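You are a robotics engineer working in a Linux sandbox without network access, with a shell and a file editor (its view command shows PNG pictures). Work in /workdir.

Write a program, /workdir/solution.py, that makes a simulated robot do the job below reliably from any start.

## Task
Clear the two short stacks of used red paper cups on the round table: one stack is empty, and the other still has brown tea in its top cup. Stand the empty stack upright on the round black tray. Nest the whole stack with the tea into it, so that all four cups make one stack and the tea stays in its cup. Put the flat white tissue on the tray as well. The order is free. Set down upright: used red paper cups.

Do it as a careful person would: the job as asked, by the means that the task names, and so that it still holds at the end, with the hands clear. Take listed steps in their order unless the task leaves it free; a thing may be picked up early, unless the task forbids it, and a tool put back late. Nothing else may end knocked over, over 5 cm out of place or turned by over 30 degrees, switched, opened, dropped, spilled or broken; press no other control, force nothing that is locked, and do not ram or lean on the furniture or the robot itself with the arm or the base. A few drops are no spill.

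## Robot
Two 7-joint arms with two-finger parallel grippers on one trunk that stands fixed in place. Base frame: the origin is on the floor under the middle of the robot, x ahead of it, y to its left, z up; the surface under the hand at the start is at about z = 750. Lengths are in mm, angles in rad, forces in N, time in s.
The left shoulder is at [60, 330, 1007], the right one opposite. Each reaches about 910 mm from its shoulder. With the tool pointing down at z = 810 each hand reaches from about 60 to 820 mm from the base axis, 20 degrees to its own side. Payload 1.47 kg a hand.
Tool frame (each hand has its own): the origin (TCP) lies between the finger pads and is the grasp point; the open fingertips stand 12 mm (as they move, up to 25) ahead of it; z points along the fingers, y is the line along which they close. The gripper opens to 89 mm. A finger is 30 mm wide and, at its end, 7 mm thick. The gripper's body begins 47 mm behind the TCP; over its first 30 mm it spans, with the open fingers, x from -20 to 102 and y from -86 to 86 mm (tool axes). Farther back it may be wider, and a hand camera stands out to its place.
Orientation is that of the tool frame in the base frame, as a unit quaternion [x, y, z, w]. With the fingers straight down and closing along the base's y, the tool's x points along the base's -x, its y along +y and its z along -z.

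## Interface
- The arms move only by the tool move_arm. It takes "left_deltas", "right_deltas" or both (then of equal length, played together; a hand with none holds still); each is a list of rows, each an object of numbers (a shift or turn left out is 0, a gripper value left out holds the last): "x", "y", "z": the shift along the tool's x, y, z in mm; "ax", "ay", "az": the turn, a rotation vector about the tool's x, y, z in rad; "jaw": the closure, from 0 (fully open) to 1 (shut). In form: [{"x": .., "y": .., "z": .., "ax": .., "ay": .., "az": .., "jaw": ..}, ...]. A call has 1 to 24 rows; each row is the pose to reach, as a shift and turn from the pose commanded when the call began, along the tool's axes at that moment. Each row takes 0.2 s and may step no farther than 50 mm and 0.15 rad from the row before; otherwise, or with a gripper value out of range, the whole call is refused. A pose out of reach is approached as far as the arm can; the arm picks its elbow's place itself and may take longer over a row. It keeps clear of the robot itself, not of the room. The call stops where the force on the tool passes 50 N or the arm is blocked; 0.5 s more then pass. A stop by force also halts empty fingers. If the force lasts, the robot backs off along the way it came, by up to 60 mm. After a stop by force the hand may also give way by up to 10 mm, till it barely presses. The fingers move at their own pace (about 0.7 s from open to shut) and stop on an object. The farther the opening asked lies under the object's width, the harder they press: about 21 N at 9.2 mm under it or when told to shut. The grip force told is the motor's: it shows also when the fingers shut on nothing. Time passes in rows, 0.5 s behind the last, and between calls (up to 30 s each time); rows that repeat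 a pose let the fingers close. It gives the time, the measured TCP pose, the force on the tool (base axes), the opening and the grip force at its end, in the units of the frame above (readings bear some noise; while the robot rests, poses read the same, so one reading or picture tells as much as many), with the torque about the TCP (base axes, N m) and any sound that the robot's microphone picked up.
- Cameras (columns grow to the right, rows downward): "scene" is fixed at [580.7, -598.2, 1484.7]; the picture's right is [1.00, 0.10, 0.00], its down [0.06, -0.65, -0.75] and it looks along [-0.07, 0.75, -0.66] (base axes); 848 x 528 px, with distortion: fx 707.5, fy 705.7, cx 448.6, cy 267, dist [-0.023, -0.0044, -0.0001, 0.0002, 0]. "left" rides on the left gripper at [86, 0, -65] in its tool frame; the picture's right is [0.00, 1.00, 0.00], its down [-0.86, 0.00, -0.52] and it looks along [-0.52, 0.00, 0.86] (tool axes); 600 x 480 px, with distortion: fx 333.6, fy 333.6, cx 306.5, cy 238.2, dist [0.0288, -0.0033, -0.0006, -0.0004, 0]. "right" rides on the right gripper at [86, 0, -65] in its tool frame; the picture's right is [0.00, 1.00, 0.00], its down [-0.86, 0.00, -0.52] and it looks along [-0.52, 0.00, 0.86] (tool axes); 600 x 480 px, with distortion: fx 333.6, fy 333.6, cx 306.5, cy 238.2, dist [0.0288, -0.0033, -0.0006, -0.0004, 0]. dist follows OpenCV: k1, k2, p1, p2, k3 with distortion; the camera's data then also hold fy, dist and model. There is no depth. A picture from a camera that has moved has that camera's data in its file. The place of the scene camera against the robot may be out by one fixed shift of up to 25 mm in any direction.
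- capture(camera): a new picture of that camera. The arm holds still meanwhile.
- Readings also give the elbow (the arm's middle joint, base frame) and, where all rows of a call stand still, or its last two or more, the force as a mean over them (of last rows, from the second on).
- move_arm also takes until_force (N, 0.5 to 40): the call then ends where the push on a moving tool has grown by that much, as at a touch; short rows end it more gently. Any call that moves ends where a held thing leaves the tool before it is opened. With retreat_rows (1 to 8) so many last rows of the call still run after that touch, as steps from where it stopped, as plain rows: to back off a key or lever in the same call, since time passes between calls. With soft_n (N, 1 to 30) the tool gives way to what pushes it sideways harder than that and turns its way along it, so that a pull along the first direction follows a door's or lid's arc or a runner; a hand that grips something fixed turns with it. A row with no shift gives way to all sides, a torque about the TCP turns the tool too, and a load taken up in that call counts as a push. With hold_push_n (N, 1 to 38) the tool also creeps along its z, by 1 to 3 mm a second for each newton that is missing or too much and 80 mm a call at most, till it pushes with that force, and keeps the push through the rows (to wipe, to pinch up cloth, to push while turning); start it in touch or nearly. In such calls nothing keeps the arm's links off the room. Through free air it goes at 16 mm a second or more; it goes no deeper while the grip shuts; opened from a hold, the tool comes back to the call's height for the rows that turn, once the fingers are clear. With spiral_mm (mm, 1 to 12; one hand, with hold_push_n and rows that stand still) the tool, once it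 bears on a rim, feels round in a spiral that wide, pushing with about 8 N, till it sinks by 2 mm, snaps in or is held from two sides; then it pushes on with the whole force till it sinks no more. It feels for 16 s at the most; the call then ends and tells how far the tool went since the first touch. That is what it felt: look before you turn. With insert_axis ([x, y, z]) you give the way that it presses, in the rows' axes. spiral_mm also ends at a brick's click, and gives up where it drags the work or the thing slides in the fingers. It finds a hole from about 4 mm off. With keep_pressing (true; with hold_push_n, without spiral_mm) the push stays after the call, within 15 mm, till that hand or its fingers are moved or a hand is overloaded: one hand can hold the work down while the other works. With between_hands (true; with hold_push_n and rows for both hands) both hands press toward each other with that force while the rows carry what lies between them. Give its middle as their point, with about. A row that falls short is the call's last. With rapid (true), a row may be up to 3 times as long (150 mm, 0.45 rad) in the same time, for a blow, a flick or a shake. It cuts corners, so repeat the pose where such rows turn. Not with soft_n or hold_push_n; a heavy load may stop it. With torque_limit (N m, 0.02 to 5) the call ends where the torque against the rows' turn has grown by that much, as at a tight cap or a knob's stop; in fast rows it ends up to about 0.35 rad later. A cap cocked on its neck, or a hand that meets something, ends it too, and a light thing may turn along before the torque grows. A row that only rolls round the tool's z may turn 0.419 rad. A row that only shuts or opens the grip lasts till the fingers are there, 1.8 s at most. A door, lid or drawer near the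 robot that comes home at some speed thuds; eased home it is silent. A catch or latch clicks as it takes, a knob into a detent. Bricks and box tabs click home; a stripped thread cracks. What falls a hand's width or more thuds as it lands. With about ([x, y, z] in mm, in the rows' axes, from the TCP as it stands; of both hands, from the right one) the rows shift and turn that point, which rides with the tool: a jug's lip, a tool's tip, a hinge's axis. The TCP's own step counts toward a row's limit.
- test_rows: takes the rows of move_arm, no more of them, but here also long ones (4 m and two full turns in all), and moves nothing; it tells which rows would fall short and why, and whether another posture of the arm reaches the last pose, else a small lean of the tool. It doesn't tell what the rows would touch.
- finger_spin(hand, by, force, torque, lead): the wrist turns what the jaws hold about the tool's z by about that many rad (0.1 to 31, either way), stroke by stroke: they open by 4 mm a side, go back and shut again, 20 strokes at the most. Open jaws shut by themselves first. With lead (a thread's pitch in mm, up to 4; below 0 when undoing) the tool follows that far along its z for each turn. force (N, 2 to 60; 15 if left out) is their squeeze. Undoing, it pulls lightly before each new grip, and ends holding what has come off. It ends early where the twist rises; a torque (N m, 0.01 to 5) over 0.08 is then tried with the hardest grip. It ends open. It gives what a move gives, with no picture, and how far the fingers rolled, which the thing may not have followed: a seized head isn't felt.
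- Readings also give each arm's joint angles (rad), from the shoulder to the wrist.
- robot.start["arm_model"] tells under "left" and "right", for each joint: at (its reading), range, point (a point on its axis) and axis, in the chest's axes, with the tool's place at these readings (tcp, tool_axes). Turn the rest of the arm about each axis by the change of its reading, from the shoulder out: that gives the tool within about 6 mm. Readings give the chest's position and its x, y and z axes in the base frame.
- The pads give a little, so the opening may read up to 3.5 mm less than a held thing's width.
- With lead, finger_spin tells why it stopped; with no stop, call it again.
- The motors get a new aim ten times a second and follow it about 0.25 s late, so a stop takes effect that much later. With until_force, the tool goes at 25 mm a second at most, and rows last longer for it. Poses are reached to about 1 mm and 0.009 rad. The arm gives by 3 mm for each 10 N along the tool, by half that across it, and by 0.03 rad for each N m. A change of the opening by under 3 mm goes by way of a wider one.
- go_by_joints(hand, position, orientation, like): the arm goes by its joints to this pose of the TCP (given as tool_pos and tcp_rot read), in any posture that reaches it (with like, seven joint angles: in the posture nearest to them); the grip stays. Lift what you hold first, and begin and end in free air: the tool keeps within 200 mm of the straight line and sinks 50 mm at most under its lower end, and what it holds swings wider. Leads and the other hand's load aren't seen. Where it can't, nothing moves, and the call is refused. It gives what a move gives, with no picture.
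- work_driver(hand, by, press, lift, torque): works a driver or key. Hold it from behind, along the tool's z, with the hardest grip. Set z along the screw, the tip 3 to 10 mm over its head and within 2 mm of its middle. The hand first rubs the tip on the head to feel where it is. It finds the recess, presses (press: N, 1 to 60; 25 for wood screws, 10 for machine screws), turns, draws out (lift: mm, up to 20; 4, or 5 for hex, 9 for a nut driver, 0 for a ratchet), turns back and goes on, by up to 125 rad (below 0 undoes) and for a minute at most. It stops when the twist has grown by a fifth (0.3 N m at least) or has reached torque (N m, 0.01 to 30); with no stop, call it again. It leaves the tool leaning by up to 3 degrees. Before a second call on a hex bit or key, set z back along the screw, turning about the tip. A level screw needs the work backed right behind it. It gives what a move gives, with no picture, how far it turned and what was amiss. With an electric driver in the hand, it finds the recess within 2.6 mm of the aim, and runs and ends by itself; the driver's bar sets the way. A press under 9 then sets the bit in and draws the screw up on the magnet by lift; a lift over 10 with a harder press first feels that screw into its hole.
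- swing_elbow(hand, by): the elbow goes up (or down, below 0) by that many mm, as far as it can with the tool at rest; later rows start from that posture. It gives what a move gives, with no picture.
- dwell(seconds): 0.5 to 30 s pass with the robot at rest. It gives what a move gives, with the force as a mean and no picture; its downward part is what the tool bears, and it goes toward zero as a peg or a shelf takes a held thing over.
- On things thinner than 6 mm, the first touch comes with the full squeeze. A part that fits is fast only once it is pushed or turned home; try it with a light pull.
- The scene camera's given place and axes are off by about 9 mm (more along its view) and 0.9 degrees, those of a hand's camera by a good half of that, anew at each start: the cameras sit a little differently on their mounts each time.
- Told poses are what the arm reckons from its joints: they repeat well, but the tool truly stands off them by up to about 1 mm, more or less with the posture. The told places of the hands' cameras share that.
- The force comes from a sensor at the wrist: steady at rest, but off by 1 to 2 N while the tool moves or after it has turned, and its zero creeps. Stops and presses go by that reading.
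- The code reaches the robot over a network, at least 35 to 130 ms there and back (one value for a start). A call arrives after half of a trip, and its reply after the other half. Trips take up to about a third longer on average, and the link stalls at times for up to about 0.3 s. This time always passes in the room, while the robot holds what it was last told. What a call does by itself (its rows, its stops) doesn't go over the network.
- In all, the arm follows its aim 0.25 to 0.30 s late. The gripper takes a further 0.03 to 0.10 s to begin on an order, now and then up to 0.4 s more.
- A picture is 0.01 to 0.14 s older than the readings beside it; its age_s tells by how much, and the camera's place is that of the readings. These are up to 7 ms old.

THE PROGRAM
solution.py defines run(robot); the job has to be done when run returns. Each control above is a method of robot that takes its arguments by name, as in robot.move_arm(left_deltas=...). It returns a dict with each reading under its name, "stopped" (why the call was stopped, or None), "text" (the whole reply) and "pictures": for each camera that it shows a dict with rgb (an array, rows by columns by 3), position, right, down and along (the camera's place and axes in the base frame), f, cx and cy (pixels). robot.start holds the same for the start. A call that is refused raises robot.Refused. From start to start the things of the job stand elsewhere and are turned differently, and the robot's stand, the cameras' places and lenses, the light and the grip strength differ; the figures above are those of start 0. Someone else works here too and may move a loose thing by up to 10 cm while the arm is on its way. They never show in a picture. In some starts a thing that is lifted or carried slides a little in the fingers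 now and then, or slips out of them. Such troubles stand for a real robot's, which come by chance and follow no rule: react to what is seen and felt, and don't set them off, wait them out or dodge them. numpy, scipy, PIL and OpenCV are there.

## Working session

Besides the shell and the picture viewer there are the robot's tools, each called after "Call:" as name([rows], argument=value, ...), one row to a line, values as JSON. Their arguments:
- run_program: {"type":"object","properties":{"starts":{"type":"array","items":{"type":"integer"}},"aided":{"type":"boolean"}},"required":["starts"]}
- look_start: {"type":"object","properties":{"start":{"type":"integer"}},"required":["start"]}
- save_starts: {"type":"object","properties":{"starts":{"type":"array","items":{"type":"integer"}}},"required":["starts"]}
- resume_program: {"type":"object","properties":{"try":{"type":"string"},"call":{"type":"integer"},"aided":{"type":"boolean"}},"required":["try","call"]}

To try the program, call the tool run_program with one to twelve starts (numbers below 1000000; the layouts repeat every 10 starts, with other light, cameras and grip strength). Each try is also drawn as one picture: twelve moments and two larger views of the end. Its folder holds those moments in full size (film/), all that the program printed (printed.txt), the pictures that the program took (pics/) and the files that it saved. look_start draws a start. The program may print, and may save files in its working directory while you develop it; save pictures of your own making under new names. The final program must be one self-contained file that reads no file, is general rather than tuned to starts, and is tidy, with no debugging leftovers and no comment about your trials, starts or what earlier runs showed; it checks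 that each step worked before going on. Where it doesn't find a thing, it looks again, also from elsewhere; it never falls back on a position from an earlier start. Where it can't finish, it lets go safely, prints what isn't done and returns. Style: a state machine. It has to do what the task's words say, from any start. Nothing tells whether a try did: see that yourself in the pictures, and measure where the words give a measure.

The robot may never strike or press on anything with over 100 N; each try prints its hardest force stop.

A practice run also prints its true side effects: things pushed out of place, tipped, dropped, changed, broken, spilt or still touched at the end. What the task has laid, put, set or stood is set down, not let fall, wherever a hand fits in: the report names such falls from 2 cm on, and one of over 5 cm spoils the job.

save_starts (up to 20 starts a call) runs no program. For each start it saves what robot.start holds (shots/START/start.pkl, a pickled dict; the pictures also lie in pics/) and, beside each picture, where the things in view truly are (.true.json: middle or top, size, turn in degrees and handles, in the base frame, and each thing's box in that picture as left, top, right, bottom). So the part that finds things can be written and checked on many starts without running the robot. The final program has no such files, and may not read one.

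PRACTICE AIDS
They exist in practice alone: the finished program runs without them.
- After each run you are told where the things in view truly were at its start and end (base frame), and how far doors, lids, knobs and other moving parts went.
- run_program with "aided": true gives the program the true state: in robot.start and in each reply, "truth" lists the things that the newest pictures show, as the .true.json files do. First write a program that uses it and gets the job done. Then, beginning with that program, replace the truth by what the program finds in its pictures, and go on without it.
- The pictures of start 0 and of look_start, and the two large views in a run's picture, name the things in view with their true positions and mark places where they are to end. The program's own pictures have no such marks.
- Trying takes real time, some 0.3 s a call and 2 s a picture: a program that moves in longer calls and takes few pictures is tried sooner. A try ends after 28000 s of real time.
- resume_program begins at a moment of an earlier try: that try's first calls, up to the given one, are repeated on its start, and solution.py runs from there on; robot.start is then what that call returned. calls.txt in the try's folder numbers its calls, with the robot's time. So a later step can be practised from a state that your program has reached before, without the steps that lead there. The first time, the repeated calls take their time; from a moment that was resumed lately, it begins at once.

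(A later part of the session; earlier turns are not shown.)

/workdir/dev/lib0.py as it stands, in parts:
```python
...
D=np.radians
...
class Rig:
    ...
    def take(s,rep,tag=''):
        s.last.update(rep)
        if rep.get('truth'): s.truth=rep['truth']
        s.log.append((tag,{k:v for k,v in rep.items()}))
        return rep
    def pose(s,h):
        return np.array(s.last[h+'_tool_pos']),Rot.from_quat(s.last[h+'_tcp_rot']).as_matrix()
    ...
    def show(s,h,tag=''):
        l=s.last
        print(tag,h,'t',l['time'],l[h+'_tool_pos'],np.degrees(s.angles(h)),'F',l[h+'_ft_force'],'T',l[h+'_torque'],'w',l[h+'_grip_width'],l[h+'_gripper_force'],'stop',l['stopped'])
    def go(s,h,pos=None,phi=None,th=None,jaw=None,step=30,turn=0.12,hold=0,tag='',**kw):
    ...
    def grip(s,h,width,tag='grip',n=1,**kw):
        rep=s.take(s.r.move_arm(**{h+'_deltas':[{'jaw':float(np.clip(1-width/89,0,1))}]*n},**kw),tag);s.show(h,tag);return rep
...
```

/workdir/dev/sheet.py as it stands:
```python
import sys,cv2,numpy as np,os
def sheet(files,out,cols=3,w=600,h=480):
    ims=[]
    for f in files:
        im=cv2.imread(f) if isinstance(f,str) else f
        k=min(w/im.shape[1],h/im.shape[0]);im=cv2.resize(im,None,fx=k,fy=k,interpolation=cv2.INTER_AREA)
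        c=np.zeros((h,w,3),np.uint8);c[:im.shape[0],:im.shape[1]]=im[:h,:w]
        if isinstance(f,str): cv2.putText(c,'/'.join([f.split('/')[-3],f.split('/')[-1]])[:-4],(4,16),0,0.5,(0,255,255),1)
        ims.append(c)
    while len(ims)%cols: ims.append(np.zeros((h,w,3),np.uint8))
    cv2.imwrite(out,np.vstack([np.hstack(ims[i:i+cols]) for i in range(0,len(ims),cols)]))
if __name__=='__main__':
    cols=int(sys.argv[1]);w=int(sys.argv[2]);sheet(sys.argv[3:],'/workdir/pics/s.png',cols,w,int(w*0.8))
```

```bash
cd /workdir; cut -c1-150 runs/004_start0/printed.txt | head -60; cd runs/004_start0/pics; python3 /workdir/dev/sheet.py 3 600 $(ls $PWD/*left.png | grep -v 000_ | head -3)
```

```text
above right t 3.4 [420.3, -45.8, 999.9] [90.1 24.8] F [-0.1, -0.3, 0.3] T [0.02, -0.03, -0.02] w 88.9 0.1 stop None
 right t 5.1 [419.9, -46.0, 899.0] [89.7 25.1] F [0.3, 0.2, -0.6] T [0.01, 0.04, 0.04] w 88.9 0.0 stop None
 right t 5.9 [419.7, -46.0, 900.5] [90.3 25.2] F [0.0, 0.2, -0.2] T [-0.02, -0.02, -0.01] w 88.9 0.1 stop None
 right t 8.5 [420.0, -45.7, 852.0] [89.9 25.2] F [-0.2, 0.0, 0.2] T [0.0, -0.02, -0.01] w 88.9 0.1 stop None
grip 82 right t 9.5 [420.2, -45.8, 852.2] [89.7 24.9] F [-0.1, -0.2, -0.1] T [0.02, -0.03, -0.01] w 82.9 1.4 stop None
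grip 78 right t 10.6 [420.5, -46.0, 852.8] [89.7 24.9] F [-0.5, -0.6, 1.9] T [0.03, 0.0, 0.0] w 79.4 3.9 stop None
grip 74 right t 11.6 [420.6, -46.0, 853.7] [89.7 24.9] F [-0.7, -0.6, 3.2] T [0.0, 0.02, -0.01] w 76.3 5.7 stop None
grip 70 right t 12.6 [420.6, -46.0, 854.3] [89.8 25. ] F [-1.0, -0.7, 3.7] T [0.0, 0.04, 0.0] w 73.8 7.5 stop None
 right t 14.3 [420.1, -46.5, 897.9] [90.2 24.9] F [-0.2, -0.1, -0.3] T [0.03, -0.01, -0.01] w 72.8 5.1 stop None
      used paper c [[420.0, -45.0, 847.0], 0]
      used paper c [[413.0, 52.0, 804.0], 0]
      lipstick-sta [[420.0, -45.0, 854.0], 0]
      paper cup of [[413.0, 52.0, 811.0], 0]
 right t 15.8 [519.8, -65.3, 900.1] [70.1 24.8] F [0.2, -0.1, 0.2] T [0.01, 0.04, 0.0] w 76.3 11.8 stop None
 right t 17.9 [669.1, 58.6, 901.5] [32.4 25.2] F [0.0, 0.3, 0.4] T [-0.07, 0.0, -0.02] w 72.8 5.5 stop None
 right t 18.7 [668.8, 59.5, 899.1] [32.6 25.1] F [-0.6, -0.2, -0.5] T [0.05, -0.1, -0.01] w 72.8 5.4 stop None
 right t 21.8 [669.0, 58.5, 858.1] [32.5 24.8] F [-0.2, 0.1, 0.2] T [-0.03, 0.0, -0.01] w 73.1 5.8 stop stopped in row 12 (right hand): the force on t
grip right t 22.9 [669.1, 58.5, 858.0] [32.5 24.8] F [0.2, 0.1, 0.0] T [-0.03, 0.04, 0.0] w 88.9 0.1 stop None
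 right t 25.5 [667.5, 59.1, 1000.0] [32.4 25.1] F [-0.5, -0.3, -0.3] T [0.06, -0.07, -0.01] w 88.9 0.0 stop None
      used paper c [[671.0, 59.0, 808.0], 0]
      used paper c [[413.0, 52.0, 804.0], 0]
      lipstick-sta [[671.0, 59.0, 815.0], 0]
      paper cup of [[413.0, 52.0, 811.0], 0]
 right t 28.2 [413.0, 51.4, 1000.0] [45.3 25.4] F [0.3, 0.4, 0.4] T [-0.07, 0.07, -0.01] w 88.9 0.2 stop None
 right t 29.6 [413.3, 51.6, 900.2] [44.9 25. ] F [-0.4, 0.2, 0.5] T [-0.04, -0.03, -0.02] w 88.9 0.1 stop None
 right t 30.5 [411.9, 52.8, 899.4] [44.9 25. ] F [-0.2, 0.0, -0.2] T [0.0, -0.01, 0.0] w 88.9 0.2 stop None
 right t 33.2 [413.3, 51.4, 852.8] [44.8 24.6] F [0.3, 0.2, 0.1] T [-0.03, 0.03, -0.01] w 88.9 0.0 stop None
grip right t 34.2 [413.3, 51.7, 853.7] [44.8 24.7] F [-1.0, -0.3, 3.2] T [-0.01, 0.04, 0.0] w 78.4 10.0 stop None
      used paper c [[671.0, 59.0, 808.0], 0]
      used paper c [[414.0, 52.0, 804.0], 0]
      paper cup of [[414.0, 52.0, 811.0], 0]
      lipstick-sta [[671.0, 59.0, 815.0], 0]
 right t 37.0 [412.7, 51.8, 993.2] [45.3 25. ] F [0.1, -0.4, -0.8] T [0.05, 0.01, 0.01] w 75.6 3.8 stop None
      used paper c [[671.0, 59.0, 808.0], 0]
      used paper c [[414.0, 52.0, 943.0], 0]
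      paper cup of [[414.0, 52.0, 950.0], 0]
      lipstick-sta [[671.0, 59.0, 815.0], 0]
 right t 40.3 [670.7, 58.9, 996.1] [32.6 24.9] F [0.4, 0.2, -1.2] T [-0.02, 0.03, -0.01] w 75.6 3.5 stop None
 right t 41.9 [671.0, 58.8, 994.7] [32.6 24.8] F [0.2, 0.1, -0.9] T [-0.01, 0.02, -0.01] w 75.6 3.9 stop None
      used paper c [[671.0, 59.0, 808.0], 0]
      used paper c [[672.0, 59.0, 944.0], 0]
      paper cup of [[672.0, 59.0, 952.0], 0]
      lipstick-sta [[671.0, 59.0, 815.0], 0]
watch left t 47.0 [610.6, 258.4, 840.0] [-69.8  80. ] F [-1.5, -3.6, -4.0] T [-0.45, -0.29, 0.44] w 88.9 0.1 stop None
 right t 51.5 [671.2, 59.7, 899.7] [32.6 25.3] F [0.2, 0.1, -1.0] T [-0.02, 0.02, 0.03] w 75.6 3.8 stop None
 right t 53.6 [671.5, 59.4, 890.4] [32.6 25.3] F [0.0, 0.0, -1.0] T [0.03, -0.02, -0.02] w 75.9 4.1 stop stopped in row 7 (right hand): the force on t
      used paper c [[671.0, 59.0, 808.0], 0]
      used paper c [[673.0, 59.0, 840.0], 0]
      paper cup of [[673.0, 59.0, 847.0], 0]
      lipstick-sta [[672.0, 59.0, 815.0], 0]
 right t 55.2 [671.5, 59.2, 888.1] [32.6 25.2] F [-0.3, 0.0, -0.1] T [0.01, 0.03, 0.01] w 75.9 4.0 stop stopped in row 4 (right hand): the force on th
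      used paper c [[672.0, 59.0, 808.0], 0]
      used paper c [[673.0, 59.0, 838.0], 0]
      paper cup of [[673.0, 59.0, 845.0], 0]
      lipstick-sta [[672.0, 59.0, 814.0], 0]
 right t 57.1 [671.9, 59.2, 887.0] [32.5 25.1] F [0.1, 0.7, 0.7] T [-0.08, 0.03, -0.02] w 75.9 5.1 stop stopped in row 6 (right hand): the force on th
      used paper c [[672.0, 59.0, 808.0], 0]
      used paper c [[673.0, 59.0, 837.0], 0]
      paper cup of [[673.0, 59.0, 844.0], 0]
      lipstick-sta [[672.0, 59.0, 813.0], 0]
```

View /workdir/pics/s.png

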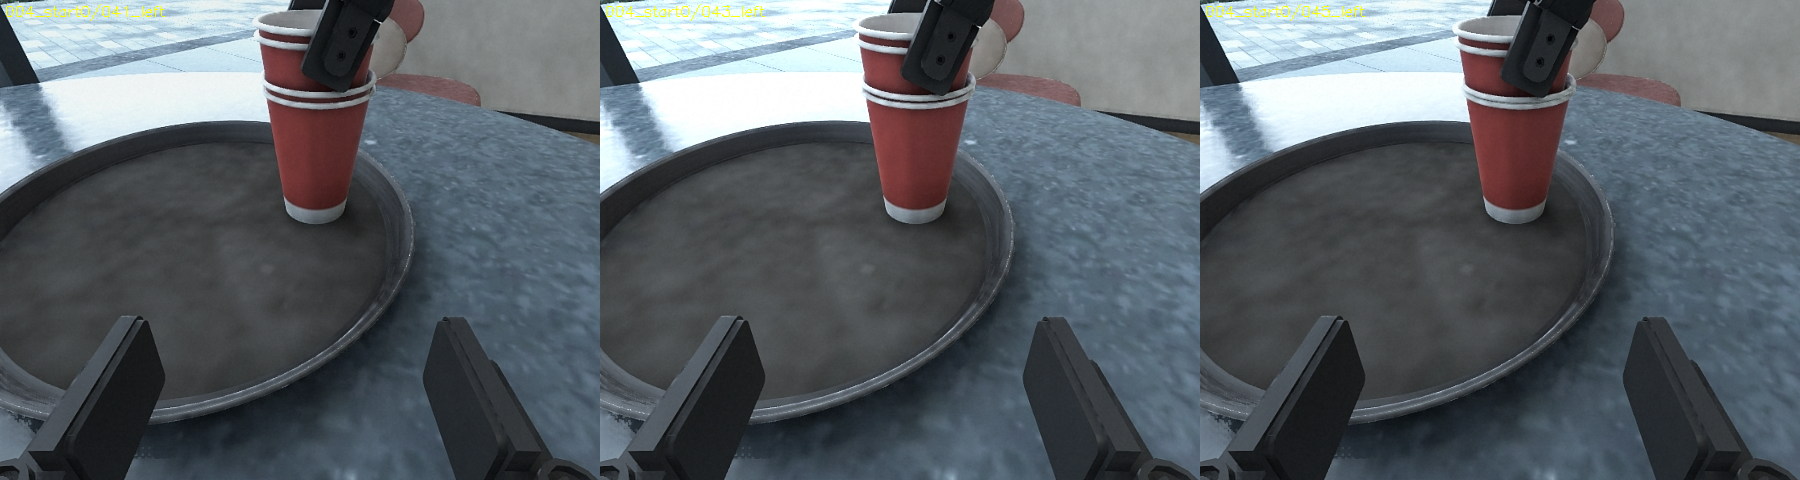

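```bash
cd /workdir; cat > dev/e4.py <<'E'
WATCH=['used paper cup','paper cup of cold tea','lipstick-stained paper cup','round tray','used tissue']
import json
TR={}
def run(robot):
    g=Rig(robot)
    known={}
    def upd(tag,rep):
        t=rep.get('truth')
        if t is None: print('   no truth');return
        if isinstance(t,dict): t=t['things']
        s=''
        for o in t:
            if 'centre' in o:
                k=o['name'] if o['name']!='used paper cup' else 'low'
                if k!='low': known[k]=np.array(o['centre'])
                s+=' %s%s%s'%(k[:3] if k!='used tissue' else 'tis',[int(v) for v in o['centre']],('/%d'%o['tilt'] if o.get('tilt') else ''))
        print('    #',tag,s)
    n=[0]
    def cap(c,tag):
        rep=g.cap(c);upd(tag,rep);n[0]+=1
        p=dict(rep['pictures'][c]);rgb=p.pop('rgb')
        pickle.dump(dict(pic=p,png=cv2.imencode('.png',rgb)[1],truth=rep['truth'],tag=tag,cam=c,pose=g.pose(c) if c!='scene' else None,width=g.last.get(c+'_grip_width')),open('v%02d_%s.pkl'%(n[0],tag),'wb'))
    upd('start',robot.start)
    E,T,TRAY,TIS='lipstick-stained paper cup','paper cup of cold tea','round tray','used tissue'
    th=D(25)
    g.go('right',[330,-280,1100],D(30),th)
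    g.go('left',[400,200,1120],D(-20),th);cap('left','survey')
    g.go('left',[600,150,1080],D(-20),D(35));cap('left','survey')
    h='left';c=known[TIS]
    g.go(h,[c[0]-30,c[1],980],D(0),D(20),jaw=0.5);cap('left','tissue');c=known[TIS]
    g.go(h,[c[0],c[1],830],D(0),0);cap('left','tissue_low');c=known[TIS]
    g.go(h,[c[0],c[1],785],D(0),0)
    g.go(h,[c[0],c[1],755],D(0),0,step=3,until_force=3)
    rows=[{'jaw':float(j)} for j in np.linspace(0.5,1,6)]+[{'jaw':1.0}]*2
    rep=g.take(robot.move_arm(left_deltas=rows,hold_push_n=4));g.show(h,'pinch');upd('pinch',rep)
    g.go(h,[c[0],c[1],920],D(0),0,step=15);cap('left','tissue_held')
    tr=known[TRAY];u=tr[:2]-[60,-330];u=u/np.linalg.norm(u);tg=tr[:2]+40*u
    g.go(h,[c[0]+200,c[1],920],D(-10),D(20),step=20);cap('left','tissue_held')
    g.go(h,[*tg,920],D(-20),D(30),step=20);cap('left','tissue_over')
    tr=known[TRAY];tg=tr[:2]+40*u
    g.go(h,[*tg,800],D(-20),D(30),step=10)
    g.go(h,[*tg,775],D(-20),D(30),step=3,until_force=2)
    g.grip(h,55)
    g.go(h,[tg[0]-60,tg[1]+20,1020],D(-20),D(30),step=15,jaw=0);cap('left','tissue_laid')
    g.go(h,[380,400,1100],D(0),th)
    h='right';e=known[E]
    g.go(h,[e[0]-20,e[1],1100],D(10),th);cap(h,'cups')
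    g.go(h,[e[0],e[1],1000],D(50),th);cap(h,'cups');e=known[E]
    g.go(h,[e[0],e[1],1000],D(100),th);cap(h,'cups');e=known[E]
    for name,phi0 in ((E,90),(T,45)):
        e=known[name]
        g.go(h,[e[0],e[1],980],D(phi0),th);cap(h,'above');e=known[name]
        g.go(h,[e[0],e[1],900],D(phi0),th);g.go(h,[e[0],e[1],900],D(phi0),th);cap(h,'near')
        if np.linalg.norm(known[name]-e)>3:
            e=known[name];g.go(h,[e[0],e[1],900],D(phi0),th);g.go(h,[e[0],e[1],900],D(phi0),th);cap(h,'near')
        g.go(h,[e[0],e[1],852],D(phi0),th,step=10,until_force=3)
        g.grip(h,75)
        z=890 if name==E else 995
        g.go(h,[e[0],e[1],z],D(phi0),th,step=12);cap(h,'held')
        tr=known[TRAY];u=tr[:2]-[60,-330];u=u/np.linalg.norm(u);phi=np.arctan2(u[1],u[0])
        goal=tr[:2]-100*u if name==E else known[E][:2]
        g.go(h,[*(goal-95*u),z],phi,th,step=20);cap(h,'before')
        tr=known[TRAY];goal=tr[:2]-100*u if name==E else known[E][:2]
        g.go(h,[*goal,z],phi,th,step=20);g.go(h,[*goal,z],phi,th);cap(h,'over')
        if name==T: g.go(h,[*goal,900],phi,th,step=10,until_force=3)
        g.go(h,[*goal,845 if name==E else 865],phi,th,step=3,until_force=2);cap(h,'down')
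        g.grip(h,89)
        g.go(h,[*goal,980],phi,th,step=15);cap(h,'set')
        g.go(h,[*(goal),1060],phi,D(35));cap(h,'tray')
E
cat dev/lib0.py dev/e4.py > solution.py
```

```text
(no output)
```

Call:
run_program(starts=[1,2,3,4], aided=true)

```text
start 1: the program ran to its end; ended at 106 s after 73 calls; force stops 0; side effects: none; picture: runs/005_start1/film.png
truly, at the start (base frame, mm): used paper cup middle [470.0, -46.0, 804.0], turned 15.0 degrees; round tray middle [776.0, -9.0, 762.0], turned 14.0 degrees; used paper cup middle [463.0, 52.0, 804.0], turned 120.0 degrees; cup a top [470.0, -46.0, 764.0], turned -90.0 degrees; used tissue middle [415.0, 246.0, 750.0], its own corners [[320.0, 341.0, 750.0], [320.0, 151.0, 750.0], [510.0, 151.0, 750.0], [510.0, 341.0, 750.0]], 100% lying open; paper cup of cold tea middle [463.0, 52.0, 811.0], turned -90.0 degrees; lipstick-stained paper cup middle [470.0, -46.0, 811.0], turned -90.0 degrees
truly, at the end (base frame, mm): used paper cup middle [687.0, -48.0, 808.0], turned -51.0 degrees; round tray middle [776.0, -9.0, 762.0], turned 14.0 degrees; used paper cup middle [687.0, -48.0, 822.0], turned 98.0 degrees; cup a top [687.0, -48.0, 768.0], turned -156.0 degrees; used tissue middle [709.0, 72.0, 773.0], its own corners [[779.0, 136.0, 754.0], [696.0, 86.0, 798.0], [663.0, 18.0, 788.0], [676.0, 94.0, 754.0]], 26% lying open; paper cup of cold tea middle [687.0, -48.0, 829.0], turned -111.0 degrees; lipstick-stained paper cup middle [687.0, -48.0, 815.0], turned -156.0 degrees
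, 52, 811] lip[685, -48, 815]
 right t 83.3 [462.7, 53.0, 900.1] [45.3 24.7] F [-0.1, 0.3, 0.5] T [-0.07, 0.0, -0.02] w 88.7 0.0 stop None
 right t 84.1 [463.0, 51.8, 900.1] [44.8 25.2] F [-0.1, 0.1, 0.3] T [-0.04, -0.01, -0.01] w 88.7 0.0 stop None
    # near  low[685, -48, 808] rou[776, -9, 762] low[463, 52, 804] tis[709, 72, 773] pap[463, 52, 811] lip[685, -48, 815]
 right t 86.7 [462.8, 52.3, 851.8] [45.3 25.1] F [0.2, -0.2, 0.1] T [0.02, 0.03, 0.01] w 88.7 0.0 stop None
grip right t 87.6 [462.9, 52.1, 853.0] [45.3 25.1] F [-0.2, -0.9, 1.7] T [0.04, 0.03, 0.01] w 78.9 9.4 stop None
 right t 90.6 [463.5, 51.9, 994.0] [45.  24.9] F [-0.1, -0.4, -1.1] T [0.05, -0.02, 0.0] w 76.2 3.0 stop None
    # held  low[685, -48, 808] rou[776, -9, 762] low[464, 53, 944] tis[709, 72, 773] pap[464, 53, 951] lip[685, -48, 815]
 right t 93.2 [598.9, -87.1, 994.8] [24.1 25.1] F [0.1, 0.1, -0.9] T [0.0, 0.01, -0.01] w 76.2 3.2 stop None
    # before  low[685, -48, 808] rou[776, -9, 762] low[600, -87, 945] tis[709, 72, 773] pap[600, -87, 952] lip[685, -48, 815]
 right t 94.9 [684.2, -47.6, 996.1] [24.3 25.2] F [-0.3, -0.1, -0.6] T [0.01, -0.02, -0.01] w 76.2 3.1 stop None
 right t 95.7 [684.7, -48.5, 993.6] [24.2 24.6] F [-0.4, 0.2, -1.3] T [-0.01, -0.07, -0.03] w 76.2 3.7 stop None
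    # over  low[685, -48, 808] rou[776, -9, 762] low[685, -48, 944]/1 tis[709, 72, 773] pap[685, -48, 951]/1 lip[685, -48, 815]
 right t 100.0 [685.9, -48.1, 900.5] [24.2 25. ] F [0.0, 0.0, -0.7] T [0.0, 0.01, -0.01] w 76.2 3.3 stop None
 right t 101.8 [685.8, -47.8, 890.2] [24.2 25. ] F [0.1, 0.1, -0.6] T [-0.03, 0.02, 0.0] w 76.5 3.2 stop stopped in row 6 (right hand): the force on the tool changed by as much as was asked; the commanded pose now lies on the row's line, as far along as the tool got
    # down  low[685, -48, 808] rou[776, -9, 762] low[687, -47, 841] tis[709, 72, 773] pap[687, -47, 848] lip[685, -48, 815]
grip right t 102.8 [686.0, -47.8, 890.6] [24.2 25. ] F [0.0, 0.2, -0.2] T [-0.03, -0.01, -0.01] w 88.7 0.0 stop None
 right t 104.6 [684.2, -48.4, 979.8] [23.8 25.2] F [0.5, 0.2, -0.3] T [-0.03, 0.06, 0.0] w 88.7 0.0 stop None
    # set  low[687, -48, 808] rou[776, -9, 762] low[687, -48, 822] tis[709, 72, 773] pap[687, -48, 829] lip[687, -48, 815]
 right t 105.8 [684.8, -47.7, 1060.0] [24.1 34.9] F [0.1, -0.2, -0.1] T [0.02, 0.0, 0.03] w 88.7 0.1 stop None
    # tray  low[687, -48, 808] rou[776, -9, 762] low[687, -48, 822] tis[709, 72, 773] pap[687, -48, 829] lip[687, -48, 815]

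start 2: the program ran to its end; ended at 114 s after 73 calls; force stops 0; side effects: none; picture: runs/005_start2/film.png
truly, at the start (base frame, mm): used paper cup middle [420.0, -46.0, 804.0], turned 15.0 degrees; round tray middle [735.0, 112.0, 762.0], turned -167.0 degrees; used paper cup middle [413.0, 52.0, 804.0], turned 120.0 degrees; cup a top [420.0, -46.0, 764.0], turned -90.0 degrees; used tissue middle [365.0, 246.0, 750.0], its own corners [[270.0, 341.0, 750.0], [270.0, 151.0, 750.0], [460.0, 151.0, 750.0], [460.0, 341.0, 750.0]], 100% lying open; paper cup of cold tea middle [413.0, 52.0, 811.0], turned -90.0 degrees; lipstick-stained paper cup middle [420.0, -46.0, 811.0], turned -90.0 degrees
truly, at the end (base frame, mm): used paper cup middle [420.0, -46.0, 804.0], turned 15.0 degrees; round tray middle [735.0, 112.0, 762.0], turned -167.0 degrees; used paper cup middle [420.0, -46.0, 818.0], turned 109.0 degrees; cup a top [420.0, -45.0, 764.0], turned -90.0 degrees; used tissue middle [791.0, 160.0, 764.0], its own corners [[792.0, 264.0, 754.0], [709.0, 116.0, 757.0], [874.0, 131.0, 754.0], [828.0, 120.0, 757.0]], 48% lying open; paper cup of cold tea middle [420.0, -45.0, 825.0], turned -101.0 degrees; lipstick-stained paper cup middle [420.0, -45.0, 811.0], turned -90.0 degrees
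]
 right t 90.0 [413.4, 51.5, 900.1] [45. 25.] F [-0.2, 0.3, -0.4] T [-0.02, -0.04, -0.02] w 88.7 0.1 stop None
 right t 90.8 [413.0, 52.4, 900.0] [45. 25.] F [-0.1, 0.2, -0.2] T [-0.03, -0.02, -0.01] w 88.7 0.1 stop None
    # near  low[419, -46, 804] rou[735, 112, 762] low[413, 52, 804] tis[791, 160, 764] pap[413, 52, 811] lip[419, -46, 811]
 right t 93.4 [412.4, 51.7, 851.3] [45.1 25. ] F [-0.4, 0.4, 0.1] T [-0.05, -0.04, -0.02] w 88.7 0.0 stop None
grip right t 95.0 [413.0, 52.5, 853.7] [44.9 25.3] F [0.0, -0.5, 3.4] T [-0.05, 0.05, 0.0] w 75.6 4.2 stop None
 right t 98.0 [413.0, 52.4, 993.1] [45.1 24.5] F [0.0, 0.1, -1.0] T [-0.01, 0.0, -0.01] w 76.0 3.9 stop None
    # held  low[419, -46, 804] rou[735, 112, 762] low[413, 53, 944]/1 tis[791, 160, 764] pap[413, 53, 951]/1 lip[419, -46, 811]
 right t 100.5 [339.2, -98.4, 994.3] [33.4 25.2] F [-0.1, 0.1, -1.0] T [-0.01, -0.02, -0.02] w 76.0 3.8 stop None
    # before  low[419, -46, 804] rou[735, 112, 762] low[340, -98, 946]/1 tis[791, 160, 764] pap[341, -98, 953]/1 lip[419, -46, 811]
 right t 102.2 [420.4, -46.0, 995.4] [32.8 25.1] F [-0.1, 0.3, -0.8] T [-0.04, -0.03, -0.01] w 75.6 3.3 stop None
 right t 103.0 [418.8, -46.4, 994.9] [33.3 25. ] F [0.0, 0.1, -1.0] T [0.0, -0.01, -0.01] w 75.6 3.3 stop None
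    # over  low[419, -46, 804] rou[735, 112, 762] low[420, -46, 946] tis[791, 160, 764] pap[420, -46, 953] lip[419, -46, 811]
 right t 107.5 [418.5, -45.7, 899.7] [33.3 24.6] F [-0.1, 0.3, -0.6] T [-0.05, 0.0, -0.02] w 76.0 3.1 stop None
 right t 109.4 [418.7, -46.1, 886.9] [33.4 24.6] F [-0.2, -0.3, -0.5] T [0.03, 0.0, 0.01] w 76.0 3.7 stop stopped in row 6 (right hand): the force on the tool changed by as much as was asked; the commanded pose now lies on the row's line, as far along as the tool got
    # down  low[419, -46, 804] rou[735, 112, 762] low[419, -46, 838]/1 tis[791, 160, 764] pap[419, -46, 845]/1 lip[419, -46, 811]
grip right t 110.5 [418.5, -46.1, 887.1] [33.3 25.1] F [-0.1, -0.1, 0.0] T [0.01, -0.02, 0.0] w 88.7 0.0 stop None
 right t 112.5 [419.2, -46.2, 980.2] [33.3 25.1] F [0.0, -0.2, 0.0] T [0.03, 0.01, 0.01] w 88.7 0.1 stop None
    # set  low[420, -46, 804] rou[735, 112, 762] low[420, -46, 818] tis[791, 160, 764] pap[420, -45, 825] lip[420, -45, 811]
 right t 113.8 [419.2, -45.8, 1059.5] [33.4 34.5] F [0.3, -0.1, -0.5] T [0.02, 0.0, 0.01] w 88.7 0.0 stop None
    # tray  low[420, -46, 804] rou[735, 112, 762] low[420, -46, 818] tis[791, 160, 764] pap[420, -45, 825] lip[420, -45, 811]

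start 3: the program ran to its end; ended at 107 s after 73 calls; force stops 0; side effects: none; picture: runs/005_start3/film.png
truly, at the start (base frame, mm): used paper cup middle [420.0, -46.0, 804.0], turned 15.0 degrees; round tray middle [712.0, -4.0, 762.0], turned -113.0 degrees; used paper cup middle [413.0, 52.0, 804.0], turned 120.0 degrees; used tissue middle [365.0, 246.0, 750.0], its own corners [[270.0, 341.0, 750.0], [270.0, 151.0, 750.0], [460.0, 151.0, 750.0], [460.0, 341.0, 750.0]], 100% lying open; lipstick-stained paper cup middle [420.0, -46.0, 811.0], turned -90.0 degrees; paper cup of cold tea middle [413.0, 52.0, 811.0], turned -90.0 degrees
truly, at the end (base frame, mm): used paper cup middle [622.0, -48.0, 808.0], turned -49.0 degrees; round tray middle [712.0, -4.0, 762.0], turned -113.0 degrees; used paper cup middle [621.0, -48.0, 822.0], turned 101.0 degrees; cup a top [622.0, -48.0, 768.0], turned -154.0 degrees; used tissue middle [747.0, -15.0, 766.0], its own corners [[737.0, 49.0, 764.0], [685.0, -90.0, 769.0], [834.0, -35.0, 755.0], [783.0, 10.0, 763.0]], 43% lying open; paper cup of cold tea middle [622.0, -48.0, 829.0], turned -109.0 degrees; lipstick-stained paper cup middle [622.0, -48.0, 815.0], turned -154.0 degrees
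811] lip[623, -49, 815]
 right t 82.6 [413.2, 51.5, 900.5] [45.2 25. ] F [-0.2, -0.2, 0.0] T [0.05, -0.05, 0.0] w 88.8 0.1 stop None
 right t 83.5 [413.0, 52.9, 900.1] [45.3 25. ] F [0.1, 0.0, -0.2] T [0.0, -0.02, -0.01] w 88.8 0.0 stop None
    # near  low[623, -49, 808] rou[712, -4, 762] low[413, 52, 804] tis[747, -15, 766] pap[413, 52, 811] lip[623, -49, 815]
 right t 86.2 [413.2, 51.6, 851.6] [44.8 25. ] F [0.1, 0.1, 0.4] T [-0.02, 0.02, 0.0] w 88.8 0.0 stop None
grip right t 87.2 [412.8, 51.4, 852.6] [44.7 25. ] F [-0.5, -0.3, 1.8] T [-0.03, 0.01, -0.01] w 78.4 7.8 stop None
 right t 90.2 [414.0, 51.1, 993.8] [44.7 24.8] F [0.2, 0.2, -0.8] T [-0.02, 0.03, 0.0] w 76.5 2.9 stop None
    # held  low[623, -49, 808] rou[712, -4, 762] low[415, 53, 945]/1 tis[747, -15, 766] pap[415, 53, 952]/1 lip[623, -49, 815]
 right t 93.3 [538.1, -90.4, 995.3] [26.6 24.9] F [0.0, 0.5, -1.0] T [-0.05, 0.03, -0.01] w 76.0 2.9 stop None
    # before  low[623, -49, 808] rou[712, -4, 762] low[540, -90, 946] tis[747, -15, 766] pap[540, -90, 954] lip[623, -49, 815]
 right t 95.2 [622.4, -48.9, 994.4] [26.6 24.9] F [0.0, 0.0, -1.1] T [0.02, 0.01, 0.0] w 76.0 3.0 stop None
 right t 96.1 [623.7, -49.2, 995.7] [26.6 25. ] F [-0.1, -0.2, -0.9] T [0.03, -0.01, 0.01] w 76.5 3.6 stop None
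    # over  low[623, -49, 808] rou[712, -4, 762] low[625, -48, 947] tis[747, -15, 766] pap[625, -48, 954] lip[623, -49, 815]
 right t 100.7 [623.2, -49.0, 900.0] [26.7 25.3] F [0.2, 0.1, -0.9] T [0.0, 0.02, 0.01] w 76.0 2.8 stop None
 right t 102.5 [622.3, -48.3, 890.2] [26.7 24.8] F [0.0, 0.3, -0.8] T [-0.02, 0.01, -0.01] w 76.5 3.5 stop stopped in row 6 (right hand): the force on the tool changed by as much as was asked; the commanded pose now lies on the row's line, as far along as the tool got
    # down  low[622, -48, 808] rou[712, -4, 762] low[623, -47, 841] tis[747, -15, 766] pap[623, -47, 849] lip[623, -48, 815]
grip right t 103.6 [622.5, -48.3, 890.7] [26.7 24.9] F [-0.4, 0.2, -0.2] T [-0.05, -0.06, -0.03] w 88.8 0.1 stop None
 right t 105.5 [623.2, -49.4, 979.8] [26.2 25. ] F [0.0, 0.1, -0.6] T [0.01, -0.03, 0.0] w 88.8 0.1 stop None
    # set  low[622, -48, 808] rou[712, -4, 762] low[621, -48, 822] tis[747, -15, 766] pap[622, -48, 829] lip[622, -48, 815]
 right t 106.8 [623.1, -49.3, 1059.9] [26.5 35. ] F [-0.4, 0.5, -0.2] T [-0.07, -0.06, -0.07] w 88.8 0.1 stop None
    # tray  low[622, -48, 808] rou[712, -4, 762] low[621, -48, 822] tis[747, -15, 766] pap[622, -48, 829] lip[622, -48, 815]

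start 4: the program ran to its end; ended at 110 s after 73 calls; force stops 0; side effects: none; picture: runs/005_start4/film.png
truly, at the start (base frame, mm): used paper cup middle [420.0, -46.0, 804.0], turned 15.0 degrees; round tray middle [683.0, 32.0, 762.0], turned -175.0 degrees; used paper cup middle [413.0, 52.0, 804.0], turned 120.0 degrees; cup a top [420.0, -46.0, 764.0], turned -90.0 degrees; used tissue middle [365.0, 246.0, 750.0], its own corners [[270.0, 341.0, 750.0], [270.0, 151.0, 750.0], [460.0, 151.0, 750.0], [460.0, 341.0, 750.0]], 100% lying open; lipstick-stained paper cup middle [420.0, -46.0, 811.0], turned -90.0 degrees; paper cup of cold tea middle [413.0, 52.0, 811.0], turned -90.0 degrees
truly, at the end (base frame, mm): used paper cup middle [597.0, -18.0, 808.0], turned -45.0 degrees; round tray middle [683.0, 32.0, 762.0], turned -175.0 degrees; used paper cup middle [597.0, -18.0, 822.0], turned 105.0 degrees; cup a top [597.0, -18.0, 768.0], turned -150.0 degrees; used tissue middle [740.0, 67.0, 765.0], its own corners [[752.0, 151.0, 763.0], [651.0, 20.0, 763.0], [795.0, 52.0, 754.0], [789.0, 59.0, 760.0]], 45% lying open; paper cup of cold tea middle [597.0, -18.0, 829.0], turned -106.0 degrees; lipstick-stained paper cup middle [597.0, -18.0, 815.0], turned -150.0 degrees
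] lip[597, -18, 815]
 right t 85.9 [412.8, 52.4, 899.5] [44.9 25. ] F [0.0, 0.2, 0.4] T [-0.04, 0.02, 0.0] w 88.8 0.1 stop None
 right t 86.8 [413.3, 51.2, 900.3] [44.8 25. ] F [-0.1, 0.1, 0.3] T [-0.02, -0.01, -0.02] w 88.3 0.0 stop None
    # near  low[597, -18, 808] rou[683, 32, 762] low[413, 52, 804] tis[740, 67, 765] pap[413, 52, 811] lip[597, -18, 815]
 right t 89.5 [412.9, 51.8, 852.0] [45.3 25. ] F [-0.3, -0.2, -0.1] T [0.02, -0.05, 0.0] w 88.3 0.1 stop None
grip right t 91.0 [413.2, 52.1, 853.8] [45.3 25.1] F [-0.5, -0.6, 2.6] T [0.0, -0.01, 0.0] w 76.7 5.5 stop None
 right t 94.2 [413.4, 52.0, 992.8] [45.  24.6] F [-0.1, -0.1, -1.2] T [0.02, -0.03, -0.01] w 75.9 3.7 stop None
    # held  low[597, -18, 808] rou[683, 32, 762] low[414, 52, 943]/1 tis[740, 67, 765] pap[414, 52, 950]/1 lip[597, -18, 815]
 right t 96.6 [515.0, -64.5, 994.4] [30.2 25.1] F [-0.6, 0.1, -1.1] T [0.03, -0.09, -0.02] w 75.9 3.7 stop None
    # before  low[597, -18, 808] rou[683, 32, 762] low[516, -64, 945] tis[740, 67, 765] pap[516, -64, 952] lip[597, -18, 815]
 right t 98.4 [597.1, -18.0, 995.7] [30.1 25. ] F [-0.2, 0.1, -0.8] T [-0.01, -0.04, -0.02] w 75.9 3.8 stop None
 right t 99.2 [596.7, -18.1, 995.4] [30.2 25.1] F [-0.1, -0.1, -1.1] T [0.02, -0.03, 0.0] w 75.9 3.9 stop None
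    # over  low[597, -18, 808] rou[683, 32, 762] low[597, -18, 946] tis[740, 67, 765] pap[597, -18, 953] lip[597, -18, 815]
 right t 103.8 [597.1, -18.5, 899.4] [30.2 25.1] F [0.3, 0.0, -0.9] T [-0.01, 0.03, 0.01] w 75.9 3.7 stop None
 right t 105.5 [596.8, -18.1, 890.0] [30.  25.1] F [-0.4, 0.0, -1.0] T [-0.01, -0.07, -0.02] w 75.9 3.5 stop stopped in row 5 (right hand): the force on the tool changed by as much as was asked; the commanded pose now lies on the row's line, as far along as the tool got
    # down  low[597, -18, 808] rou[683, 32, 762] low[597, -18, 841] tis[740, 67, 765] pap[597, -18, 848] lip[597, -18, 815]
grip right t 106.7 [596.7, -18.1, 890.5] [30.  25.1] F [-0.3, 0.2, -0.1] T [-0.03, -0.05, -0.02] w 88.8 0.0 stop None
 right t 108.5 [597.7, -18.0, 980.6] [30.4 24.8] F [-0.1, 0.0, 0.2] T [-0.01, 0.0, 0.0] w 88.8 0.0 stop None
    # set  low[597, -18, 808] rou[683, 32, 762] low[597, -18, 822] tis[740, 67, 765] pap[597, -18, 829] lip[597, -18, 815]
 right t 109.9 [596.6, -17.7, 1058.4] [30.4 34.7] F [-0.3, -0.3, 0.2] T [0.02, -0.02, 0.02] w 88.8 0.0 stop None
    # tray  low[597, -18, 808] rou[683, 32, 762] low[597, -18, 822] tis[740, 67, 765] pap[597, -18, 829] lip[597, -18, 815]
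```

```bash
cd /workdir; ls runs; grep '#\|no truth' runs/005_start1/printed.txt
```

```text
002_start0
003_start0
004_start0
005_start1
005_start2
005_start3
005_start4
    # start  low[470, -46, 804] rou[776, -9, 762] low[463, 52, 804] tis[415, 246, 750] pap[463, 52, 811] lip[470, -46, 811]
    # survey  low[470, -46, 804] rou[776, -9, 762] low[463, 52, 804] tis[415, 246, 750] pap[463, 52, 811] lip[470, -46, 811]
    # survey  low[470, -46, 804] rou[776, -9, 762] low[463, 52, 804] tis[415, 246, 750] pap[463, 52, 811] lip[470, -46, 811]
    # tissue  low[470, -46, 804] rou[776, -9, 762] low[463, 52, 804] tis[415, 246, 750] pap[463, 52, 811] lip[470, -46, 811]
    # tissue_low  low[470, -46, 804] rou[776, -9, 762] low[463, 52, 804] tis[415, 246, 750] pap[463, 52, 811] lip[470, -46, 811]
    # pinch  low[470, -46, 804] rou[776, -9, 762] low[463, 52, 804] tis[416, 245, 754] pap[463, 52, 811] lip[470, -46, 811]
    # tissue_held  low[470, -46, 804] rou[776, -9, 762] low[463, 52, 804] tis[416, 240, 864] pap[463, 52, 811] lip[470, -46, 811]
    # tissue_held  low[470, -46, 804] rou[776, -9, 762] low[463, 52, 804] tis[610, 235, 859] pap[463, 52, 811] lip[470, -46, 811]
    # tissue_over  low[470, -46, 804] rou[776, -9, 762] low[463, 52, 804] tis[815, -4, 859] lip[470, -46, 811] pap[463, 52, 811]
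    # tissue_laid  low[470, -46, 804] rou[776, -9, 762] low[463, 52, 804] tis[746, 3, 991] pap[463, 52, 811] lip[470, -46, 811]
    # cups  low[470, -46, 804] rou[776, -9, 762] low[463, 52, 804] tis[709, 72, 773] lip[470, -46, 811] pap[463, 52, 811]
    # cups  low[470, -46, 804] rou[776, -9, 762] low[463, 52, 804] tis[709, 72, 773] lip[470, -46, 811] pap[463, 52, 811]
    # cups  low[470, -46, 804] rou[776, -9, 762] low[463, 52, 804] tis[709, 72, 773] lip[470, -46, 811] pap[463, 52, 811]
    # above  low[470, -46, 804] rou[776, -9, 762] low[463, 52, 804] tis[709, 72, 773] lip[470, -46, 811] pap[463, 52, 811]
    # near  low[470, -46, 804] rou[776, -9, 762] low[463, 52, 804] tis[709, 72, 773] lip[470, -46, 811] pap[463, 52, 811]
    # held  low[470, -45, 839]/1 rou[776, -9, 762] low[463, 52, 804] tis[709, 72, 773] lip[470, -45, 846]/1 pap[463, 52, 811]
    # before  low[598, -87, 840]/1 rou[776, -9, 762] low[463, 52, 804] tis[709, 72, 773] lip[598, -87, 848]/1 pap[463, 52, 811]
    # over  low[685, -48, 840] rou[776, -9, 762] low[463, 52, 804] tis[709, 72, 773] lip[685, -48, 847] pap[463, 52, 811]
    # down  low[685, -48, 808] rou[776, -9, 762] low[463, 52, 804] tis[709, 72, 773] lip[685, -48, 815] pap[463, 52, 811]
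    # set  low[685, -48, 808] rou[776, -9, 762] low[463, 52, 804] tis[709, 72, 773] lip[685, -48, 815] pap[463, 52, 811]
    # tray  low[685, -48, 808] rou[776, -9, 762] low[463, 52, 804] tis[709, 72, 773] lip[685, -48, 815] pap[463, 52, 811]
    # above  low[685, -48, 808] rou[776, -9, 762] low[463, 52, 804] tis[709, 72, 773] pap[463, 52, 811] lip[685, -48, 815]
    # near  low[685, -48, 808] rou[776, -9, 762] low[463, 52, 804] tis[709, 72, 773] pap[463, 52, 811] lip[685, -48, 815]
    # held  low[685, -48, 808] rou[776, -9, 762] low[464, 53, 944] tis[709, 72, 773] pap[464, 53, 951] lip[685, -48, 815]
    # before  low[685, -48, 808] rou[776, -9, 762] low[600, -87, 945] tis[709, 72, 773] pap[600, -87, 952] lip[685, -48, 815]
    # over  low[685, -48, 808] rou[776, -9, 762] low[685, -48, 944]/1 tis[709, 72, 773] pap[685, -48, 951]/1 lip[685, -48, 815]
    # down  low[685, -48, 808] rou[776, -9, 762] low[687, -47, 841] tis[709, 72, 773] pap[687, -47, 848] lip[685, -48, 815]
    # set  low[687, -48, 808] rou[776, -9, 762] low[687, -48, 822] tis[709, 72, 773] pap[687, -48, 829] lip[687, -48, 815]
    # tray  low[687, -48, 808] rou[776, -9, 762] low[687, -48, 822] tis[709, 72, 773] pap[687, -48, 829] lip[687, -48, 815]
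```

```bash
cd /workdir; sed -n '/# tissue_laid/,/# set/p' runs/005_start2/printed.txt | cut -c1-170 | head -32; grep -B8 '# tissue_laid' runs/005_start1/printed.txt | cut -c1-170; ls runs/005_start1 | head -40 | tr '\n' ' '; cat > dev/vs.py <<'E'
import sys,pickle,cv2
sys.path.insert(0,'/workdir/dev')
from sheet import sheet
ims=[]
for f in sys.argv[3:]:
    d=pickle.load(open(f,'rb'));im=cv2.imdecode(d['png'],1)[:,:,::-1].copy()
    cv2.putText(im,f[-32:-4],(4,22),0,0.7,(0,255,255),2);ims.append(im)
w=int(sys.argv[2]);sheet(ims,'/workdir/pics/s.png',int(sys.argv[1]),w,int(w*.8))
E
python3 dev/vs.py 4 450 runs/005_start1/v0[5-8]*.pkl runs/005_start2/v1[2-5]*.pkl
```

```text
    # tissue_laid  low[420, -46, 804] rou[735, 112, 762] low[413, 52, 804] tis[791, 160, 764] pap[413, 52, 811] lip[420, -46, 811]
 left t 56.2 [380.4, 400.3, 1099.1] [-0.4 25.5] F [-0.1, -0.2, -0.2] T [0.04, -0.04, 0.01] w 88.7 0.0 stop None
 right t 58.6 [400.4, -45.9, 1099.8] [10.1 24.9] F [-2.7, -1.1, 1.4] T [0.13, -0.28, 0.01] w 88.7 0.1 stop None
    # cups  low[420, -46, 804] rou[735, 112, 762] low[413, 52, 804] tis[791, 160, 764] lip[420, -46, 811] pap[413, 52, 811]
 right t 60.7 [419.5, -46.3, 1000.3] [50.1 25.2] F [-2.2, -1.0, 1.4] T [0.06, -0.24, -0.1] w 88.7 0.1 stop None
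    # cups  low[420, -46, 804] rou[735, 112, 762] low[413, 52, 804] tis[791, 160, 764] lip[420, -46, 811] pap[413, 52, 811]
 right t 63.0 [420.6, -45.8, 999.6] [100.  25.] F [-1.4, -0.6, 1.0] T [0.03, -0.2, -0.12] w 88.7 0.0 stop None
    # cups  low[420, -46, 804] rou[735, 112, 762] low[413, 52, 804] tis[791, 160, 764] lip[420, -46, 811] pap[413, 52, 811]
 right t 64.1 [419.6, -46.0, 980.2] [89.7 24.8] F [-1.8, -0.5, 0.9] T [0.02, -0.24, -0.14] w 88.7 0.0 stop None
    # above  low[420, -46, 804] rou[735, 112, 762] low[413, 52, 804] tis[791, 160, 764] lip[420, -46, 811] pap[413, 52, 811]
 right t 65.4 [420.3, -45.4, 899.7] [90.3 25.1] F [-1.5, -0.6, 1.3] T [0.01, -0.2, -0.12] w 88.7 0.1 stop None
 right t 66.2 [420.4, -46.5, 900.7] [89.8 25.2] F [-1.7, -0.6, 1.3] T [0.0, -0.23, -0.14] w 88.7 0.0 stop None
    # near  low[420, -46, 804] rou[735, 112, 762] low[413, 52, 804] tis[791, 160, 764] lip[420, -46, 811] pap[413, 52, 811]
 right t 68.8 [419.1, -46.0, 851.9] [89.8 24.9] F [0.1, -0.2, 0.2] T [0.01, 0.01, 0.02] w 88.7 0.1 stop None
grip right t 70.4 [419.4, -46.1, 853.2] [90.1 24.8] F [-0.5, -0.6, 3.6] T [0.01, -0.01, 0.0] w 76.0 5.0 stop None
 right t 72.4 [420.1, -46.1, 889.3] [90.1 24.8] F [0.2, 0.2, -0.2] T [0.0, 0.01, 0.02] w 74.9 0.2 stop stopped in row 4 (right hand): the held thing left the tool; the co
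    # held  low[419, -46, 804] rou[735, 112, 762] low[413, 52, 804] tis[791, 160, 764] lip[419, -46, 811] pap[413, 52, 811]
 right t 74.9 [573.2, 4.0, 890.0] [32.9 25.3] F [-0.9, -0.3, 0.5] T [0.02, -0.12, -0.02] w 74.9 0.0 stop None
    # before  low[419, -46, 804] rou[735, 112, 762] low[413, 52, 804] tis[791, 160, 764] lip[419, -46, 811] pap[413, 52, 811]
 right t 76.6 [650.2, 58.1, 889.6] [33.1 24.8] F [-0.9, -0.4, 0.8] T [0.03, -0.08, -0.01] w 74.9 0.2 stop None
 right t 77.5 [650.5, 56.9, 889.9] [33.6 25. ] F [-1.1, -0.6, 0.2] T [0.07, -0.14, 0.0] w 74.9 0.0 stop None
    # over  low[419, -46, 804] rou[735, 112, 762] low[413, 52, 804] tis[791, 160, 764] pap[413, 52, 811] lip[419, -46, 811]
 right t 81.2 [651.5, 57.9, 844.9] [33.1 25.1] F [0.1, 0.2, 0.1] T [-0.04, 0.01, -0.01] w 74.9 0.0 stop None
    # down  low[419, -46, 804] rou[735, 112, 762] low[413, 52, 804] tis[791, 160, 764] pap[413, 52, 811] lip[419, -46, 811]
grip right t 82.3 [651.5, 57.8, 845.1] [33.1 25.1] F [0.2, 0.0, 0.2] T [-0.01, 0.03, 0.02] w 88.7 0.2 stop None
 right t 84.9 [651.8, 57.3, 979.6] [33.1 25.1] F [0.3, 0.2, -0.7] T [0.0, 0.01, 0.0] w 88.7 0.1 stop None
    # set  low[419, -46, 804] rou[735, 112, 762] low[413, 52, 804] tis[791, 160, 764] pap[413, 52, 811] lip[419, -46, 811]
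 left t 33.0 [615.5, 245.7, 919.7] [-10.2  19.8] F [0.4, -0.2, -0.1] T [0.03, 0.03, 0.02] w 2.0 7.5 stop None
    # tissue_held  low[470, -46, 804] rou[776, -9, 762] low[463, 52, 804] tis[610, 235, 859] pap[463, 52, 811] lip[470, -46, 811]
 left t 37.0 [812.1, 6.6, 919.3] [-20.1  30.2] F [-0.1, 0.1, -0.5] T [-0.03, -0.04, -0.01] w 2.0 7.9 stop None
    # tissue_over  low[470, -46, 804] rou[776, -9, 762] low[463, 52, 804] tis[815, -4, 859] lip[470, -46, 811] pap[463, 52, 811]
 left t 40.1 [812.3, 7.6, 800.6] [-20.1  30. ] F [0.1, -0.3, -0.8] T [0.01, -0.05, 0.02] w 2.0 7.2 stop None
 left t 42.3 [813.0, 6.9, 785.0] [-20.1  29.9] F [-0.2, 0.5, 0.7] T [-0.04, -0.05, -0.01] w 2.0 7.5 stop stopped in row 8 (left hand): the force on the tool changed by as
grip left t 43.4 [811.8, 7.4, 785.0] [-19.6  30. ] F [0.0, 0.3, 0.0] T [-0.04, 0.0, -0.03] w 54.4 0.1 stop None
 left t 47.6 [753.2, 27.5, 1019.8] [-20.1  30.1] F [0.0, 0.3, 0.2] T [-0.04, 0.01, -0.03] w 88.4 0.1 stop None
    # tissue_laid  low[470, -46, 804] rou[776, -9, 762] low[463, 52, 804] tis[746, 3, 991] pap[463, 52, 811] lip[470, -46, 811]
calls.txt film film.png pics printed.txt solution.py v01_survey.pkl v02_survey.pkl v03_tissue.pkl v04_tissue_low.pkl v05_tissue_held.pkl v06_tissue_held.pkl v07_tissue_over.pkl v08_tissue_laid.pkl v09_cups.pkl v10_cups.pkl v11_cups.pkl v12_above.pkl v13_near.pkl v14_held.pkl v15_before.pkl v16_over.pkl v17_down.pkl v18_set.pkl v19_tray.pkl v20_above.pkl v21_near.pkl v22_held.pkl v23_before.pkl v24_over.pkl v25_down.pkl v26_set.pkl v27_tray.pkl 
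```

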